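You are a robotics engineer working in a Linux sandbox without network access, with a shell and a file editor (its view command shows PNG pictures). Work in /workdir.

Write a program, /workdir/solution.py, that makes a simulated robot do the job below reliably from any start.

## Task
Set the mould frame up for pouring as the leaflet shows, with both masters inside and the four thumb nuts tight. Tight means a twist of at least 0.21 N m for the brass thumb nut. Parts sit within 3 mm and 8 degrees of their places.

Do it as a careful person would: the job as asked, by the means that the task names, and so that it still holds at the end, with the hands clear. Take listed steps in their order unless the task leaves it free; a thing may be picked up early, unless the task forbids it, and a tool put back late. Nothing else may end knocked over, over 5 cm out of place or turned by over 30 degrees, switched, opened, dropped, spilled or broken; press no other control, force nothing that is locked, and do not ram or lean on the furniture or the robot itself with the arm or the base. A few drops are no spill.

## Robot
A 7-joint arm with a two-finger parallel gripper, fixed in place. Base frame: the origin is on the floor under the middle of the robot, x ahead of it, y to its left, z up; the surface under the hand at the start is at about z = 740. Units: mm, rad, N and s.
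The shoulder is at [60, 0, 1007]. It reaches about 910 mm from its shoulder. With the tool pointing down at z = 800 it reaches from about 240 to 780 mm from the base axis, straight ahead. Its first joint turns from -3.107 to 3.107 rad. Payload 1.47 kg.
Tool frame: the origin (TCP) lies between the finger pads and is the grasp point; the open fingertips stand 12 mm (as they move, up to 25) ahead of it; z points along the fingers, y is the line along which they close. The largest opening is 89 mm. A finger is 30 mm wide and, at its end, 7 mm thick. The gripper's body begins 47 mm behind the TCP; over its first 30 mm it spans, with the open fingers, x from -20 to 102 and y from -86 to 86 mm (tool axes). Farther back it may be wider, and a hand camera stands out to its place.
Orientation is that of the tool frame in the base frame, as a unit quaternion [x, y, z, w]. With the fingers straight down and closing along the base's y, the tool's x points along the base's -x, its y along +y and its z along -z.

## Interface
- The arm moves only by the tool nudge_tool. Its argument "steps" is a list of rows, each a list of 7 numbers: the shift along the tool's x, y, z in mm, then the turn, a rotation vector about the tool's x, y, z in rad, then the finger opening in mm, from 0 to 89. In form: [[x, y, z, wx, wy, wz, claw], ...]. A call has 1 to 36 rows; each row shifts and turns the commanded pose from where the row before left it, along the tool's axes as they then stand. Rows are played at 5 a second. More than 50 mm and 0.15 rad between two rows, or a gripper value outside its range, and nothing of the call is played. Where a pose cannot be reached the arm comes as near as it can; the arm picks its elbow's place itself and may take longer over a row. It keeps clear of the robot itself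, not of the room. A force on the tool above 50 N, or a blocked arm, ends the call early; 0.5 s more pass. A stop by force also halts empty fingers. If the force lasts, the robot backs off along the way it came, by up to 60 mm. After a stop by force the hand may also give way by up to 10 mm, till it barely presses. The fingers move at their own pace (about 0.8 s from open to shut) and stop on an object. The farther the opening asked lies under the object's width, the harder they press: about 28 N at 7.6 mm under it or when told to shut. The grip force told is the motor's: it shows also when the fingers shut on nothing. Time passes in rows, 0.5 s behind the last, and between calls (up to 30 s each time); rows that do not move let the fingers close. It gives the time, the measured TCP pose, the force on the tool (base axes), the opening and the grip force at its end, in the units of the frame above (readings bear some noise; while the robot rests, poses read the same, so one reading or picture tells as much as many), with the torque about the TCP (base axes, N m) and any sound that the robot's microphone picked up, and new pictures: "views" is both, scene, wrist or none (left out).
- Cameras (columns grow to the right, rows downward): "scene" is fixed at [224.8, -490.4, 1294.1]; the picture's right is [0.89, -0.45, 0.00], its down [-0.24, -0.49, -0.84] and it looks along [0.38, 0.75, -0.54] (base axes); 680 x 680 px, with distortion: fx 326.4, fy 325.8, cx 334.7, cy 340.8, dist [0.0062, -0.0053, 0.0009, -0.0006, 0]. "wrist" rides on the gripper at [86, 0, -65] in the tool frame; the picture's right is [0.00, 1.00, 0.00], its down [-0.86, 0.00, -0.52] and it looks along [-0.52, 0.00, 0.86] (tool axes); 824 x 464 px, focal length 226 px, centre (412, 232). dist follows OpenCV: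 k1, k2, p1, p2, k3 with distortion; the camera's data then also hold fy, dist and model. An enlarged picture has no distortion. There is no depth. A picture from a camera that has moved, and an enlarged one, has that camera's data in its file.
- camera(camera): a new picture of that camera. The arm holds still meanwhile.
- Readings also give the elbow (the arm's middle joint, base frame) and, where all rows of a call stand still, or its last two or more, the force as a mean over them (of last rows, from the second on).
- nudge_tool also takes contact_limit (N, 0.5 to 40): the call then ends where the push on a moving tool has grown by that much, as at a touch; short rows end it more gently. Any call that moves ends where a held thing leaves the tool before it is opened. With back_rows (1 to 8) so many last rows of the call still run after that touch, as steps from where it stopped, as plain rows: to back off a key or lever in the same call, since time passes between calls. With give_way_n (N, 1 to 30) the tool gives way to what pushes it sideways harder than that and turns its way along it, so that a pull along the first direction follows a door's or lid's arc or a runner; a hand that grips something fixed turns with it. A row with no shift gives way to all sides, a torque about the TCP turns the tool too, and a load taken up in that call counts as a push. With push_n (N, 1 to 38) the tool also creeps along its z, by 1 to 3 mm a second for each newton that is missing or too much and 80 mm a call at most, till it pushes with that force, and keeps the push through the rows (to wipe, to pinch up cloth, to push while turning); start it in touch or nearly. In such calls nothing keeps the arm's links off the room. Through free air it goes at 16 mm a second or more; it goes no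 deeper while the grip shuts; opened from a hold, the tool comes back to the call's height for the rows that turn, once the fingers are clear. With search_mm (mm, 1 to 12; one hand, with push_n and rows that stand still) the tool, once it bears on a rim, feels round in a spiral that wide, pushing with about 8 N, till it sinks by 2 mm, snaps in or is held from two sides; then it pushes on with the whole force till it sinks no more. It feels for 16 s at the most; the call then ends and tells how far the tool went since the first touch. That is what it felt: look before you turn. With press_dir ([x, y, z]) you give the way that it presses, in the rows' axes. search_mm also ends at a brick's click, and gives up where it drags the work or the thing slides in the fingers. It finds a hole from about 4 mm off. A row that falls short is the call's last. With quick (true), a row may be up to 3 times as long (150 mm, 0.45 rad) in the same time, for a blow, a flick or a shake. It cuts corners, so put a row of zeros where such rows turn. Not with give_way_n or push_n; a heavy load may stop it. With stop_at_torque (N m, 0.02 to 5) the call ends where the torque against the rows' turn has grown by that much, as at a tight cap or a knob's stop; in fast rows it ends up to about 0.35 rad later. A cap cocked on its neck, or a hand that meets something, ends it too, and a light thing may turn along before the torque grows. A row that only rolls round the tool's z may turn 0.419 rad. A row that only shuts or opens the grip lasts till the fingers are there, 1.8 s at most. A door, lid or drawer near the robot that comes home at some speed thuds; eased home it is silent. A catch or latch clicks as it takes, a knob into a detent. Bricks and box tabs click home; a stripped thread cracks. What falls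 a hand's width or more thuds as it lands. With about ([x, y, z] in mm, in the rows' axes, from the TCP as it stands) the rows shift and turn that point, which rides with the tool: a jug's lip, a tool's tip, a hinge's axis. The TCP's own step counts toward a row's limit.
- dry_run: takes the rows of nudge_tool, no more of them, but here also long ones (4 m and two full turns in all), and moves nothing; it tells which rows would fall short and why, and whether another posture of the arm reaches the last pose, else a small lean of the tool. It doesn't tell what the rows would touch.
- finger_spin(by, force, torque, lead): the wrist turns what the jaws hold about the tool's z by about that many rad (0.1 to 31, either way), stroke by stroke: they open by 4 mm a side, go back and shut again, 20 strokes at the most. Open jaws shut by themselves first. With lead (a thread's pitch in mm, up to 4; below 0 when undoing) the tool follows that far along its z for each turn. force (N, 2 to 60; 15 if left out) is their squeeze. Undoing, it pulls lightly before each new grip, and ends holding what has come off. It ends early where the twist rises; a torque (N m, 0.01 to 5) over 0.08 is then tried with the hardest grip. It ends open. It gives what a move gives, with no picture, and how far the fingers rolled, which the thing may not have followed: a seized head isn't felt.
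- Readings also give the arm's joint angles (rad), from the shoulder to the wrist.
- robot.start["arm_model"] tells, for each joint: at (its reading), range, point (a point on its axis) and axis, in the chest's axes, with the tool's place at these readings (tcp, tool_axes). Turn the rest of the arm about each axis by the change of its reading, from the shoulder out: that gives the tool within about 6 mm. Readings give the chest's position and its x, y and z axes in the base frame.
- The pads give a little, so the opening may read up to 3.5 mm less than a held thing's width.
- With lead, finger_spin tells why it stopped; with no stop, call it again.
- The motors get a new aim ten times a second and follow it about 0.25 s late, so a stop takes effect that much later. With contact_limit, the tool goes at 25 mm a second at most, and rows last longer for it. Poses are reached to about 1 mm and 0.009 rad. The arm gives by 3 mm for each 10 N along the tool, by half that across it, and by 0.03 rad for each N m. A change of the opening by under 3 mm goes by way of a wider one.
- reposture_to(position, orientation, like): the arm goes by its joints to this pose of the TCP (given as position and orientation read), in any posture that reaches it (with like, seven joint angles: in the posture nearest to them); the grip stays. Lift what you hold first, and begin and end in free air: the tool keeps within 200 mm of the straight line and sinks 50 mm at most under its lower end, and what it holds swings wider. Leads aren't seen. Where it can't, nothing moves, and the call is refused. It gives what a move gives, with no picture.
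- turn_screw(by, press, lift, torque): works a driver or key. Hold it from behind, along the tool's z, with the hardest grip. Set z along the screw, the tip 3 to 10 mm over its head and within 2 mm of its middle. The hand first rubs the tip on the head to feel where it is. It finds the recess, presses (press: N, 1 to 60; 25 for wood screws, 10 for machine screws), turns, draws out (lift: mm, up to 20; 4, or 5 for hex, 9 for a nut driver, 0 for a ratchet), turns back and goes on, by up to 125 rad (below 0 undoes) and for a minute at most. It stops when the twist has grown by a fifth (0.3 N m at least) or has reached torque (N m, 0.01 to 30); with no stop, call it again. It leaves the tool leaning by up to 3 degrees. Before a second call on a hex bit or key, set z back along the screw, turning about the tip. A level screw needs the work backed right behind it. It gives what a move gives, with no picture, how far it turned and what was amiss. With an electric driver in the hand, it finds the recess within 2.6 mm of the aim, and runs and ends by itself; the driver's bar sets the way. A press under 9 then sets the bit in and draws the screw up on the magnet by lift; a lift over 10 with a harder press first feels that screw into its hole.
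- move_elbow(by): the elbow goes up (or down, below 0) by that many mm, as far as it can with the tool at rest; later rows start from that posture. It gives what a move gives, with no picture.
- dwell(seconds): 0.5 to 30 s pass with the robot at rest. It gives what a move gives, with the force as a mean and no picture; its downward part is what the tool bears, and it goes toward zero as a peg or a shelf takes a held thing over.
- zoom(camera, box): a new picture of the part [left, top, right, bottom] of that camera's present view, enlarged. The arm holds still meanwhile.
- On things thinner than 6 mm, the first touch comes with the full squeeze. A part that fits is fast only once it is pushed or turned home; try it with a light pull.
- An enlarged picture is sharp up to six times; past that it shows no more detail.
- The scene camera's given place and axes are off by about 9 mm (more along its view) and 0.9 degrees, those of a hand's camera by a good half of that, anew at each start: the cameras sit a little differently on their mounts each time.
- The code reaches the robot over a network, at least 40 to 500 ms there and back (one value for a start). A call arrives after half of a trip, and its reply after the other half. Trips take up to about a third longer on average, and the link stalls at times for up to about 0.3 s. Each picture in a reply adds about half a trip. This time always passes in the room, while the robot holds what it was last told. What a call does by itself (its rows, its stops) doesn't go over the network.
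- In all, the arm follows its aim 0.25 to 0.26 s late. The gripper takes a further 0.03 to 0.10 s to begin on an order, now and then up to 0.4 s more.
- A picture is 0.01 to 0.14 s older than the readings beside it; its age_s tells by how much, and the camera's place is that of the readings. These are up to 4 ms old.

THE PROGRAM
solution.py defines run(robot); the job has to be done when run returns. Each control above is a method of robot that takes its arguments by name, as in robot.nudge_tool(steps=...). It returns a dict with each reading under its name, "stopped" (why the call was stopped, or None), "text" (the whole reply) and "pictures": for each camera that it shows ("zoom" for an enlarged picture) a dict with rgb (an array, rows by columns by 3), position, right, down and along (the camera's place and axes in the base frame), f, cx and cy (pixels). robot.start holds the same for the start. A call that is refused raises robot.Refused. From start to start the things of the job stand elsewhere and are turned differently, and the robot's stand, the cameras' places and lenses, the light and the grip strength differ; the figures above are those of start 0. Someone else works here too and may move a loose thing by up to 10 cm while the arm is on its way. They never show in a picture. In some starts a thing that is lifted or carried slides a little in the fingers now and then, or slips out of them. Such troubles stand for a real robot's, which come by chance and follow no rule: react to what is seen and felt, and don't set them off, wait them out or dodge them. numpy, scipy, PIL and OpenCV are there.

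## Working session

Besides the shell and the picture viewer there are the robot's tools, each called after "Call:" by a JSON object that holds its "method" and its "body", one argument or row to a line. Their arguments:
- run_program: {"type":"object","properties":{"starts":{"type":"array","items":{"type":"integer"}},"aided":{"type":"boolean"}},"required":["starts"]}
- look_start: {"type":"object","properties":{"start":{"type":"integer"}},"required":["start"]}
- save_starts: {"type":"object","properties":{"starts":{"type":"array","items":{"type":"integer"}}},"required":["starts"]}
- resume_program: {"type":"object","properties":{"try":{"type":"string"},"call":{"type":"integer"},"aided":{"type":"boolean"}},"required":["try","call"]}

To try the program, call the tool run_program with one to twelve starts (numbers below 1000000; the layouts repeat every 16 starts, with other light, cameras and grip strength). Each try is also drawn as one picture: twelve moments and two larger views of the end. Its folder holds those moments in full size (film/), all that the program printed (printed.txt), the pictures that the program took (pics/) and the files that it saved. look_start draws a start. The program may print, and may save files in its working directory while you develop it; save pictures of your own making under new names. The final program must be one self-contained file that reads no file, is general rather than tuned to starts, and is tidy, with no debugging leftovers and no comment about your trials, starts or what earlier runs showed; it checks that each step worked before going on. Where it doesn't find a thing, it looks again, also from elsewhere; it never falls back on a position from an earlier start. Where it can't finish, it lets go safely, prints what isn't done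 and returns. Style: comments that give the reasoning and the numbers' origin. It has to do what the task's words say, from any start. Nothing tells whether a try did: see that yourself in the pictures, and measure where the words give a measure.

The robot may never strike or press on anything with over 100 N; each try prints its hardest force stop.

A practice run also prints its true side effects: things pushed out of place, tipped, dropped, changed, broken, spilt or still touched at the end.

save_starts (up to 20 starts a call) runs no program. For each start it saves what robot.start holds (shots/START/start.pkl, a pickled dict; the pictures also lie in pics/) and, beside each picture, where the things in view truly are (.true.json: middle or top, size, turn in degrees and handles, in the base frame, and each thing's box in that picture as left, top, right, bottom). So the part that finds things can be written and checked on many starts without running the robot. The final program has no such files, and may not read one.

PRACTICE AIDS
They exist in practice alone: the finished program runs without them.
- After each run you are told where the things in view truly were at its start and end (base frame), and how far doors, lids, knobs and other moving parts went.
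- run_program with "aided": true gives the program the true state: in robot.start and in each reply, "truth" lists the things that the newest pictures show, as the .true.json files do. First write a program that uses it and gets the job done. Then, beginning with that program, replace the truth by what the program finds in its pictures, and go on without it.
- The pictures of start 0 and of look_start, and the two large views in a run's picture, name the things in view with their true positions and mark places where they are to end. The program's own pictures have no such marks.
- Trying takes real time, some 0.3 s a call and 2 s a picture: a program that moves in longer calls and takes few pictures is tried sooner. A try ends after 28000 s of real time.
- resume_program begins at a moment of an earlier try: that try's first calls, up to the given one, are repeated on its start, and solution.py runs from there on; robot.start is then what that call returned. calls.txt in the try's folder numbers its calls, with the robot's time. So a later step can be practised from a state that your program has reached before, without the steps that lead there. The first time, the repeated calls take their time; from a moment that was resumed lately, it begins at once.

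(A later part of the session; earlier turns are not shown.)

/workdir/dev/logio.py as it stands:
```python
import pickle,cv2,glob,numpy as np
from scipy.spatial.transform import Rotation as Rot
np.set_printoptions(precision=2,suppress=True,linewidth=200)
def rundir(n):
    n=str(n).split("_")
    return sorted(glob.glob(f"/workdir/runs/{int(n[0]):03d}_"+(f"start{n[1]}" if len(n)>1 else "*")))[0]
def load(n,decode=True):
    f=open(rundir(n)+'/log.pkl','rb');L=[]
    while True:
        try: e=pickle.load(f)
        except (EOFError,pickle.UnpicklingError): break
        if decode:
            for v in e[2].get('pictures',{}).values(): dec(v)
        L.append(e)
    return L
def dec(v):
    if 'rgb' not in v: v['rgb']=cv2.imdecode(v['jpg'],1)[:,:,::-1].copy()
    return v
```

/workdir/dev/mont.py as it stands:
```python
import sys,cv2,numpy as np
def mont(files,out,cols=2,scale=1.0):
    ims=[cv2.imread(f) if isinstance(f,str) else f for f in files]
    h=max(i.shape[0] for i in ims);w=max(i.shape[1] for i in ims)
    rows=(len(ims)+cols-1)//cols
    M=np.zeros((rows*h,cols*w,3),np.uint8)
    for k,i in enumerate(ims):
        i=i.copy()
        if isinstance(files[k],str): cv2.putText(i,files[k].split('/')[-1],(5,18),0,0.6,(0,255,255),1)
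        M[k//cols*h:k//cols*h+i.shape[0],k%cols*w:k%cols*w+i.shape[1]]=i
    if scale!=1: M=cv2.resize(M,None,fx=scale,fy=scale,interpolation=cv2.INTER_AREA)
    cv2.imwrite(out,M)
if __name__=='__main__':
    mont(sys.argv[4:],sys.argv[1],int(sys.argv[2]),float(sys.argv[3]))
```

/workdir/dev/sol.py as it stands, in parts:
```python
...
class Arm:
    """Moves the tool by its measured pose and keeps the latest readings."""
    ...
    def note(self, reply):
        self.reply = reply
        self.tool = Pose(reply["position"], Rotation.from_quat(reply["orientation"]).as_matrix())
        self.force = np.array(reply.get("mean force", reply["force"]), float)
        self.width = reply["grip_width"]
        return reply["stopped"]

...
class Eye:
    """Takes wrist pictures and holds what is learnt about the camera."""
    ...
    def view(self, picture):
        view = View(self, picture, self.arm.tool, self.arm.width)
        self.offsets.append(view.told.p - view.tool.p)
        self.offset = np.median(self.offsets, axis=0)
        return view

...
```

Call:
{"method": "run_program", "body": {
  "starts": [1,4,7,12,14,15],
  "aided": true
}}

```text
start 1: the program ran to its end; ended at 75 s after 64 calls; force stops 0; side effects: none; picture: runs/008_start1/film.png
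truly, at the start (base frame, mm): mould frame base middle [380.0, 338.0, 788.0], turned -51.0 degrees; toadstool master middle [320.0, 206.0, 762.0], turned -157.0 degrees; acorn master middle [404.0, 99.0, 762.0], turned -170.0 degrees; blue register key middle [533.0, 96.0, 751.0], turned -42.0 degrees; blue register key middle [539.0, 0.0, 751.0], turned 60.0 degrees; blue register key middle [377.0, 158.0, 751.0], turned -4.0 degrees; blue register key middle [712.0, 155.0, 751.0], turned 43.0 degrees; slotted corner post middle [138.0, 525.0, 770.0], turned 142.0 degrees; slotted corner post middle [124.0, 350.0, 770.0], turned -167.0 degrees; slotted corner post middle [90.0, 398.0, 770.0], turned 46.0 degrees; slotted corner post middle [229.0, 294.0, 770.0], turned -65.0 degrees; short acrylic wall middle [466.0, 162.0, 778.0], turned -51.0 degrees; short acrylic wall middle [495.0, 185.0, 778.0], turned -51.0 degrees; long acrylic wall middle [523.0, 209.0, 778.0], turned -51.0 degrees; long acrylic wall middle [552.0, 232.0, 778.0], turned -51.0 degrees; teal top plate middle [201.0, 431.0, 758.0], turned -43.0 degrees
truly, at the end (base frame, mm): mould frame base middle [380.0, 338.0, 788.0], turned -51.0 degrees; toadstool master middle [320.0, 206.0, 762.0], turned -157.0 degrees; acorn master middle [404.0, 99.0, 762.0], turned -170.0 degrees; blue register key middle [533.0, 96.0, 751.0], turned -42.0 degrees; blue register key middle [539.0, 0.0, 751.0], turned 60.0 degrees; blue register key middle [377.0, 158.0, 751.0], turned -4.0 degrees; blue register key middle [712.0, 155.0, 751.0], turned 43.0 degrees; slotted corner post middle [138.0, 525.0, 770.0], turned 142.0 degrees; slotted corner post middle [124.0, 350.0, 770.0], turned -167.0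 degrees; slotted corner post middle [90.0, 398.0, 770.0], turned 46.0 degrees; slotted corner post middle [229.0, 294.0, 770.0], turned -65.0 degrees; short acrylic wall middle [466.0, 162.0, 778.0], turned -51.0 degrees; short acrylic wall middle [495.0, 185.0, 778.0], turned -51.0 degrees; long acrylic wall middle [523.0, 209.0, 778.0], turned -51.0 degrees; long acrylic wall middle [552.0, 232.0, 778.0], turned -51.0 degrees; teal top plate middle [201.0, 431.0, 758.0], turned -43.0 degrees
[-0.5 -1.6 -0.3][-0.5  0.8  0.6][0.3 1.2 0.1][-0.6  1.1  0.2][ 0.3 -0.7 -1. ][ 1.  -0.2  0. ][-0.4 -1.  -0.3][-0.1 -0.2  1.6][1.072, 0.188, -0.384, 2.068, 0.087, 0.902, 2.525]
[0.918, -0.452, -0.089, 2.484, -0.042, 1.108, -2.674]

start 4: the program ran to its end; ended at 74 s after 66 calls; force stops 0; side effects: none; picture: runs/008_start4/film.png
truly, at the start (base frame, mm): mould frame base middle [458.0, -43.0, 788.0], turned -88.0 degrees; toadstool master middle [287.0, -54.0, 762.0], turned 148.0 degrees; acorn master middle [325.0, 4.0, 762.0], turned 116.0 degrees; blue register key middle [335.0, -92.0, 751.0], turned 57.0 degrees; blue register key middle [310.0, -177.0, 751.0], turned 55.0 degrees; blue register key middle [526.0, -329.0, 751.0], turned 37.0 degrees; blue register key middle [389.0, -368.0, 751.0], turned -74.0 degrees; slotted corner post middle [294.0, 172.0, 770.0], turned -118.0 degrees; slotted corner post middle [321.0, 101.0, 770.0], turned 74.0 degrees; slotted corner post middle [467.0, 288.0, 770.0], turned 168.0 degrees; slotted corner post middle [327.0, 54.0, 770.0], turned 72.0 degrees; short acrylic wall middle [368.0, -240.0, 778.0], turned -97.0 degrees; short acrylic wall middle [405.0, -245.0, 778.0], turned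 -97.0 degrees; long acrylic wall middle [441.0, -249.0, 778.0], turned -97.0 degrees; long acrylic wall middle [478.0, -254.0, 778.0], turned -97.0 degrees; teal top plate middle [464.0, 168.0, 758.0], turned -85.0 degrees
truly, at the end (base frame, mm): mould frame base middle [458.0, -43.0, 788.0], turned -88.0 degrees; toadstool master middle [287.0, -54.0, 762.0], turned 148.0 degrees; acorn master middle [325.0, 4.0, 762.0], turned 116.0 degrees; blue register key middle [335.0, -92.0, 751.0], turned 57.0 degrees; blue register key middle [310.0, -177.0, 751.0], turned 55.0 degrees; blue register key middle [526.0, -329.0, 751.0], turned 37.0 degrees; blue register key middle [389.0, -368.0, 751.0], turned -74.0 degrees; slotted corner post middle [294.0, 172.0, 770.0], turned -118.0 degrees; slotted corner post middle [321.0, 101.0, 770.0], turned 74.0 degrees; slotted corner post middle [467.0, 288.0, 770.0], turned 168.0 degrees; slotted corner post middle [327.0, 54.0, 770.0], turned 72.0 degrees; short acrylic wall middle [368.0, -240.0, 778.0], turned -97.0 degrees; short acrylic wall middle [405.0, -245.0, 778.0], turned -97.0 degrees; long acrylic wall middle [441.0, -249.0, 778.0], turned -97.0 degrees; long acrylic wall middle [478.0, -254.0, 778.0], turned -97.0 degrees; teal top plate middle [464.0, 168.0, 758.0], turned -85.0 degrees
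[-0.7 -1.7 -0.3][-0.1  1.  -0.7][ 1.3 -1.2 -0.5][-0.7  0.3 -0.5][-0.2 -0.3  0.3][ 0.2 -0.6  0.8][ 0.3  0.6 -0.8][-0.4 -0.4  0.4][-0.122, -0.021, 0.14, 2.316, 0.003, 0.85, -2.574]
[-0.286, -0.703, 0.11, 2.658, 0.08, 1.19, -2.78]

start 7: the program ran to its end; ended at 67 s after 64 calls; force stops 0; side effects: none; picture: runs/008_start7/film.png
truly, at the start (base frame, mm): mould frame base middle [329.0, 408.0, 788.0], turned -47.0 degrees; toadstool master middle [502.0, 199.0, 762.0], turned -106.0 degrees; acorn master middle [53.0, 594.0, 762.0], turned -144.0 degrees; blue register key middle [522.0, 143.0, 751.0], turned -82.0 degrees; blue register key middle [639.0, 347.0, 751.0], turned 162.0 degrees; blue register key middle [417.0, 152.0, 751.0], turned -102.0 degrees; blue register key middle [302.0, 266.0, 751.0], turned -22.0 degrees; slotted corner post middle [166.0, 380.0, 770.0], turned 38.0 degrees; slotted corner post middle [208.0, 792.0, 770.0], turned 13.0 degrees; slotted corner post middle [338.0, 213.0, 770.0], turned 10.0 degrees; slotted corner post middle [21.0, 523.0, 770.0], turned 52.0 degrees; short acrylic wall middle [427.0, 267.0, 778.0], turned -45.0 degrees; short acrylic wall middle [453.0, 293.0, 778.0], turned -45.0 degrees; long acrylic wall middle [479.0, 319.0, 778.0], turned -45.0 degrees; long acrylic wall middle [505.0, 345.0, 778.0], turned -45.0 degrees; teal top plate middle [186.0, 553.0, 758.0], turned -49.0 degrees
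truly, at the end (base frame, mm): mould frame base middle [329.0, 408.0, 788.0], turned -47.0 degrees; toadstool master middle [502.0, 199.0, 762.0], turned -106.0 degrees; acorn master middle [53.0, 594.0, 762.0], turned -144.0 degrees; blue register key middle [522.0, 143.0, 751.0], turned -82.0 degrees; blue register key middle [639.0, 347.0, 751.0], turned 162.0 degrees; blue register key middle [417.0, 152.0, 751.0], turned -102.0 degrees; blue register key middle [302.0, 266.0, 751.0], turned -22.0 degrees; slotted corner post middle [166.0, 380.0, 770.0], turned 38.0 degrees; slotted corner post middle [208.0, 792.0, 770.0], turned 13.0 degrees; slotted corner post middle [338.0, 213.0, 770.0], turned 10.0 degrees; slotted corner post middle [21.0, 523.0, 770.0], turned 52.0 degrees; short acrylic wall middle [427.0, 267.0, 778.0], turned -45.0 degrees; short acrylic wall middle [453.0, 293.0, 778.0], turned -45.0 degrees; long acrylic wall middle [479.0, 319.0, 778.0], turned -45.0 degrees; long acrylic wall middle [505.0, 345.0, 778.0], turned -45.0 degrees; teal top plate middle [186.0, 553.0, 758.0], turned -49.0 degrees
[ 0.3 -0.   2.1][ 0.1  0.7 -1. ][-1.9 -1.1  1.2][ 1.4  0.3 -0.8][-2.   0.1  1.2][ 1.  -0.5  0.5][-0.5  0.4 -2.2][-0.7 -0.2 -1. ][1.401, 0.284, -0.555, 1.983, 0.188, 0.92, 2.461]
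[1.253, -0.354, -0.18, 2.416, -0.068, 1.077, -2.648]

start 12: the program ran to its end; ended at 67 s after 64 calls; force stops 0; side effects: none; picture: runs/008_start12/film.png
truly, at the start (base frame, mm): mould frame base middle [396.0, 378.0, 788.0], turned -136.0 degrees; toadstool master middle [311.0, 269.0, 762.0], turned 160.0 degrees; acorn master middle [359.0, 230.0, 762.0], turned -46.0 degrees; blue register key middle [506.0, 46.0, 751.0], turned 152.0 degrees; blue register key middle [470.0, 106.0, 751.0], turned -36.0 degrees; blue register key middle [634.0, 133.0, 751.0], turned 30.0 degrees; blue register key middle [428.0, 133.0, 751.0], turned -57.0 degrees; slotted corner post middle [246.0, 346.0, 770.0], turned 47.0 degrees; slotted corner post middle [236.0, 280.0, 770.0], turned -124.0 degrees; slotted corner post middle [137.0, 425.0, 770.0], turned -101.0 degrees; slotted corner post middle [397.0, 188.0, 770.0], turned 9.0 degrees; short acrylic wall middle [483.0, 189.0, 778.0], turned -33.0 degrees; short acrylic wall middle [503.0, 220.0, 778.0], turned -33.0 degrees; long acrylic wall middle [523.0, 251.0, 778.0], turned -33.0 degrees; long acrylic wall middle [544.0, 282.0, 778.0], turned -33.0 degrees; teal top plate middle [242.0, 532.0, 758.0], turned -69.0 degrees
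truly, at the end (base frame, mm): mould frame base middle [396.0, 378.0, 788.0], turned -136.0 degrees; toadstool master middle [311.0, 269.0, 762.0], turned 160.0 degrees; acorn master middle [359.0, 230.0, 762.0], turned -46.0 degrees; blue register key middle [506.0, 46.0, 751.0], turned 152.0 degrees; blue register key middle [470.0, 106.0, 751.0], turned -36.0 degrees; blue register key middle [634.0, 133.0, 751.0], turned 30.0 degrees; blue register key middle [428.0, 133.0, 751.0], turned -57.0 degrees; slotted corner post middle [246.0, 346.0, 770.0], turned 47.0 degrees; slotted corner post middle [236.0, 280.0, 770.0], turned -124.0 degrees; slotted corner post middle [137.0, 425.0, 770.0], turned -101.0 degrees; slotted corner post middle [397.0, 188.0, 770.0], turned 9.0 degrees; short acrylic wall middle [483.0, 189.0, 778.0], turned -33.0 degrees; short acrylic wall middle [503.0, 220.0, 778.0], turned -33.0 degrees; long acrylic wall middle [523.0, 251.0, 778.0], turned -33.0 degrees; long acrylic wall middle [544.0, 282.0, 778.0], turned -33.0 degrees; teal top plate middle [242.0, 532.0, 758.0], turned -69.0 degrees
[ 3.1 -1.9 -1.5][-1.8  0.6  0.2][ 1.2 -1.   3.2][-0.1  0.7  1.7][-0.5  1.2 -1.3][ 0.4 -2.1 -1. ][-1.4  1.5  2. ][ 2.5 -1.2 -0.7][1.161, 0.333, -0.464, 1.902, 0.188, 0.944, 2.463]
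[0.801, -0.298, 0.059, 2.367, 0.019, 1.073, -2.716]

start 14: the program ran to its end; ended at 63 s after 65 calls; force stops 0; side effects: none; picture: runs/008_start14/film.png
truly, at the start (base frame, mm): mould frame base middle [479.0, 371.0, 788.0], turned -50.0 degrees; toadstool master middle [393.0, 282.0, 762.0], turned -177.0 degrees; acorn master middle [556.0, 97.0, 762.0], turned -68.0 degrees; blue register key middle [325.0, 380.0, 751.0], turned -141.0 degrees; blue register key middle [767.0, 123.0, 751.0], turned -33.0 degrees; blue register key middle [340.0, 300.0, 751.0], turned -169.0 degrees; blue register key middle [869.0, 311.0, 751.0], turned 169.0 degrees; slotted corner post middle [265.0, 354.0, 770.0], turned -92.0 degrees; slotted corner post middle [198.0, 478.0, 770.0], turned -95.0 degrees; slotted corner post middle [125.0, 502.0, 770.0], turned -66.0 degrees; slotted corner post middle [455.0, 235.0, 770.0], turned -113.0 degrees; short acrylic wall middle [559.0, 211.0, 778.0], turned -51.0 degrees; short acrylic wall middle [588.0, 235.0, 778.0], turned -51.0 degrees; long acrylic wall middle [617.0, 258.0, 778.0], turned -51.0 degrees; long acrylic wall middle [646.0, 281.0, 778.0], turned -51.0 degrees; teal top plate middle [324.0, 515.0, 758.0], turned -40.0 degrees
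truly, at the end (base frame, mm): mould frame base middle [479.0, 371.0, 788.0], turned -50.0 degrees; toadstool master middle [393.0, 282.0, 762.0], turned -177.0 degrees; acorn master middle [556.0, 97.0, 762.0], turned -68.0 degrees; blue register key middle [325.0, 380.0, 751.0], turned -141.0 degrees; blue register key middle [767.0, 123.0, 751.0], turned -33.0 degrees; blue register key middle [340.0, 300.0, 751.0], turned -169.0 degrees; blue register key middle [869.0, 311.0, 751.0], turned 169.0 degrees; slotted corner post middle [265.0, 354.0, 770.0], turned -92.0 degrees; slotted corner post middle [198.0, 478.0, 770.0], turned -95.0 degrees; slotted corner post middle [125.0, 502.0, 770.0], turned -66.0 degrees; slotted corner post middle [455.0, 235.0, 770.0], turned -113.0 degrees; short acrylic wall middle [559.0, 211.0, 778.0], turned -51.0 degrees; short acrylic wall middle [588.0, 235.0, 778.0], turned -51.0 degrees; long acrylic wall middle [617.0, 258.0, 778.0], turned -51.0 degrees; long acrylic wall middle [646.0, 281.0, 778.0], turned -51.0 degrees; teal top plate middle [324.0, 515.0, 758.0], turned -40.0 degrees
[-2.3  3.6  1.8][0.8 3.  3.8][ 0.2 -2.7 -3.7][-0.   0.5 -0.1][ 1.  -1.3  0. ][-0.2  1.1  1. ][ 0.  -0.8  1.6][ 0.5 -1.4 -3.2][1.557, 1.169, -1.506, 1.571, 1.166, 1.513, 1.988]
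[1.82, -0.265, -1.049, 2.197, -0.262, 1.087, -2.496]

start 15: the program ran to its end; ended at 84 s after 64 calls; force stops 0; side effects: none; picture: runs/008_start15/film.png
truly, at the start (base frame, mm): mould frame base middle [479.0, 27.0, 788.0], turned -83.0 degrees; toadstool master middle [349.0, 59.0, 762.0], turned 82.0 degrees; acorn master middle [334.0, 263.0, 762.0], turned 47.0 degrees; blue register key middle [635.0, -223.0, 751.0], turned -60.0 degrees; blue register key middle [510.0, -363.0, 751.0], turned -48.0 degrees; blue register key middle [680.0, -223.0, 751.0], turned -135.0 degrees; blue register key middle [404.0, -311.0, 751.0], turned 14.0 degrees; slotted corner post middle [399.0, 347.0, 770.0], turned -108.0 degrees; slotted corner post middle [332.0, 180.0, 770.0], turned -68.0 degrees; slotted corner post middle [521.0, 341.0, 770.0], turned 169.0 degrees; slotted corner post middle [377.0, 154.0, 770.0], turned 65.0 degrees; short acrylic wall middle [440.0, -191.0, 778.0], turned -110.0 degrees; short acrylic wall middle [474.0, -204.0, 778.0], turned -110.0 degrees; long acrylic wall middle [509.0, -217.0, 778.0], turned -110.0 degrees; long acrylic wall middle [544.0, -230.0, 778.0], turned -110.0 degrees; teal top plate middle [517.0, 224.0, 758.0], turned -94.0 degrees
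truly, at the end (base frame, mm): mould frame base middle [479.0, 27.0, 788.0], turned -83.0 degrees; toadstool master middle [349.0, 59.0, 762.0], turned 82.0 degrees; acorn master middle [334.0, 263.0, 762.0], turned 47.0 degrees; blue register key middle [635.0, -223.0, 751.0], turned -60.0 degrees; blue register key middle [510.0, -363.0, 751.0], turned -48.0 degrees; blue register key middle [680.0, -223.0, 751.0], turned -135.0 degrees; blue register key middle [404.0, -311.0, 751.0], turned 14.0 degrees; slotted corner post middle [399.0, 347.0, 770.0], turned -108.0 degrees; slotted corner post middle [332.0, 180.0, 770.0], turned -68.0 degrees; slotted corner post middle [521.0, 341.0, 770.0], turned 169.0 degrees; slotted corner post middle [377.0, 154.0, 770.0], turned 65.0 degrees; short acrylic wall middle [440.0, -191.0, 778.0], turned -110.0 degrees; short acrylic wall middle [474.0, -204.0, 778.0], turned -110.0 degrees; long acrylic wall middle [509.0, -217.0, 778.0], turned -110.0 degrees; long acrylic wall middle [544.0, -230.0, 778.0], turned -110.0 degrees; teal top plate middle [517.0, 224.0, 758.0], turned -94.0 degrees
[-2.7 -1.5 -1.8][ 2.  -1.2  1.4][-0.   3.5  0.3][0.1 1.1 1.5][-1.2 -2.3 -1.1][0.8 0.8 0.2][ 0.1  0.9 -1.5][-1.6 -0.9  0.6][1.36, 0.881, -1.648, 2.176, 0.944, 1.253, 1.901]
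[1.084, -0.902, -0.784, 2.555, -0.599, 1.36, -2.119]
```

```bash
cd /workdir/dev; cat >> logio.py <<'EOF'
def views(run,S,decode=True):
    """rebuild Views from a log with module S; returns eye, list of (kind, View, index), log"""
    L=load(run,decode)
    class Rb: start=L[0][2]
    dec(L[0][2]['pictures']['wrist'])
    arm=S.Arm(Rb);eye=S.Eye(arm);V=[]
    for i,(n,kw,r) in enumerate(L[1:],1):
        if 'position' in r: arm.note(r)
        for k,p in r.get('pictures',{}).items():
            if k=='wrist' or kw.get('camera')=='wrist':
                if 'rgb' not in p: p['rgb']=L[0][2]['pictures']['wrist']['rgb']
                v=eye.view(p);v.kind=k;v.call=i;v.truth=r.get('truth');v.jpg=p['jpg'];V.append(v)
    return eye,V,L
def full(v):
    v.rgb=cv2.imdecode(v.jpg,1)[:,:,::-1].copy();return v
def bgr(v): return v.rgb[:,:,::-1].copy()
EOF
python3 - <<'EOF'
from logio import *
from mont import mont
import sol as S
eye,V,L=views('8_14',S)
mont([bgr(v) for v in V[:1]+V[17:]],'../pics/m1.png',2)
EOF
```

```text
(no output)
```

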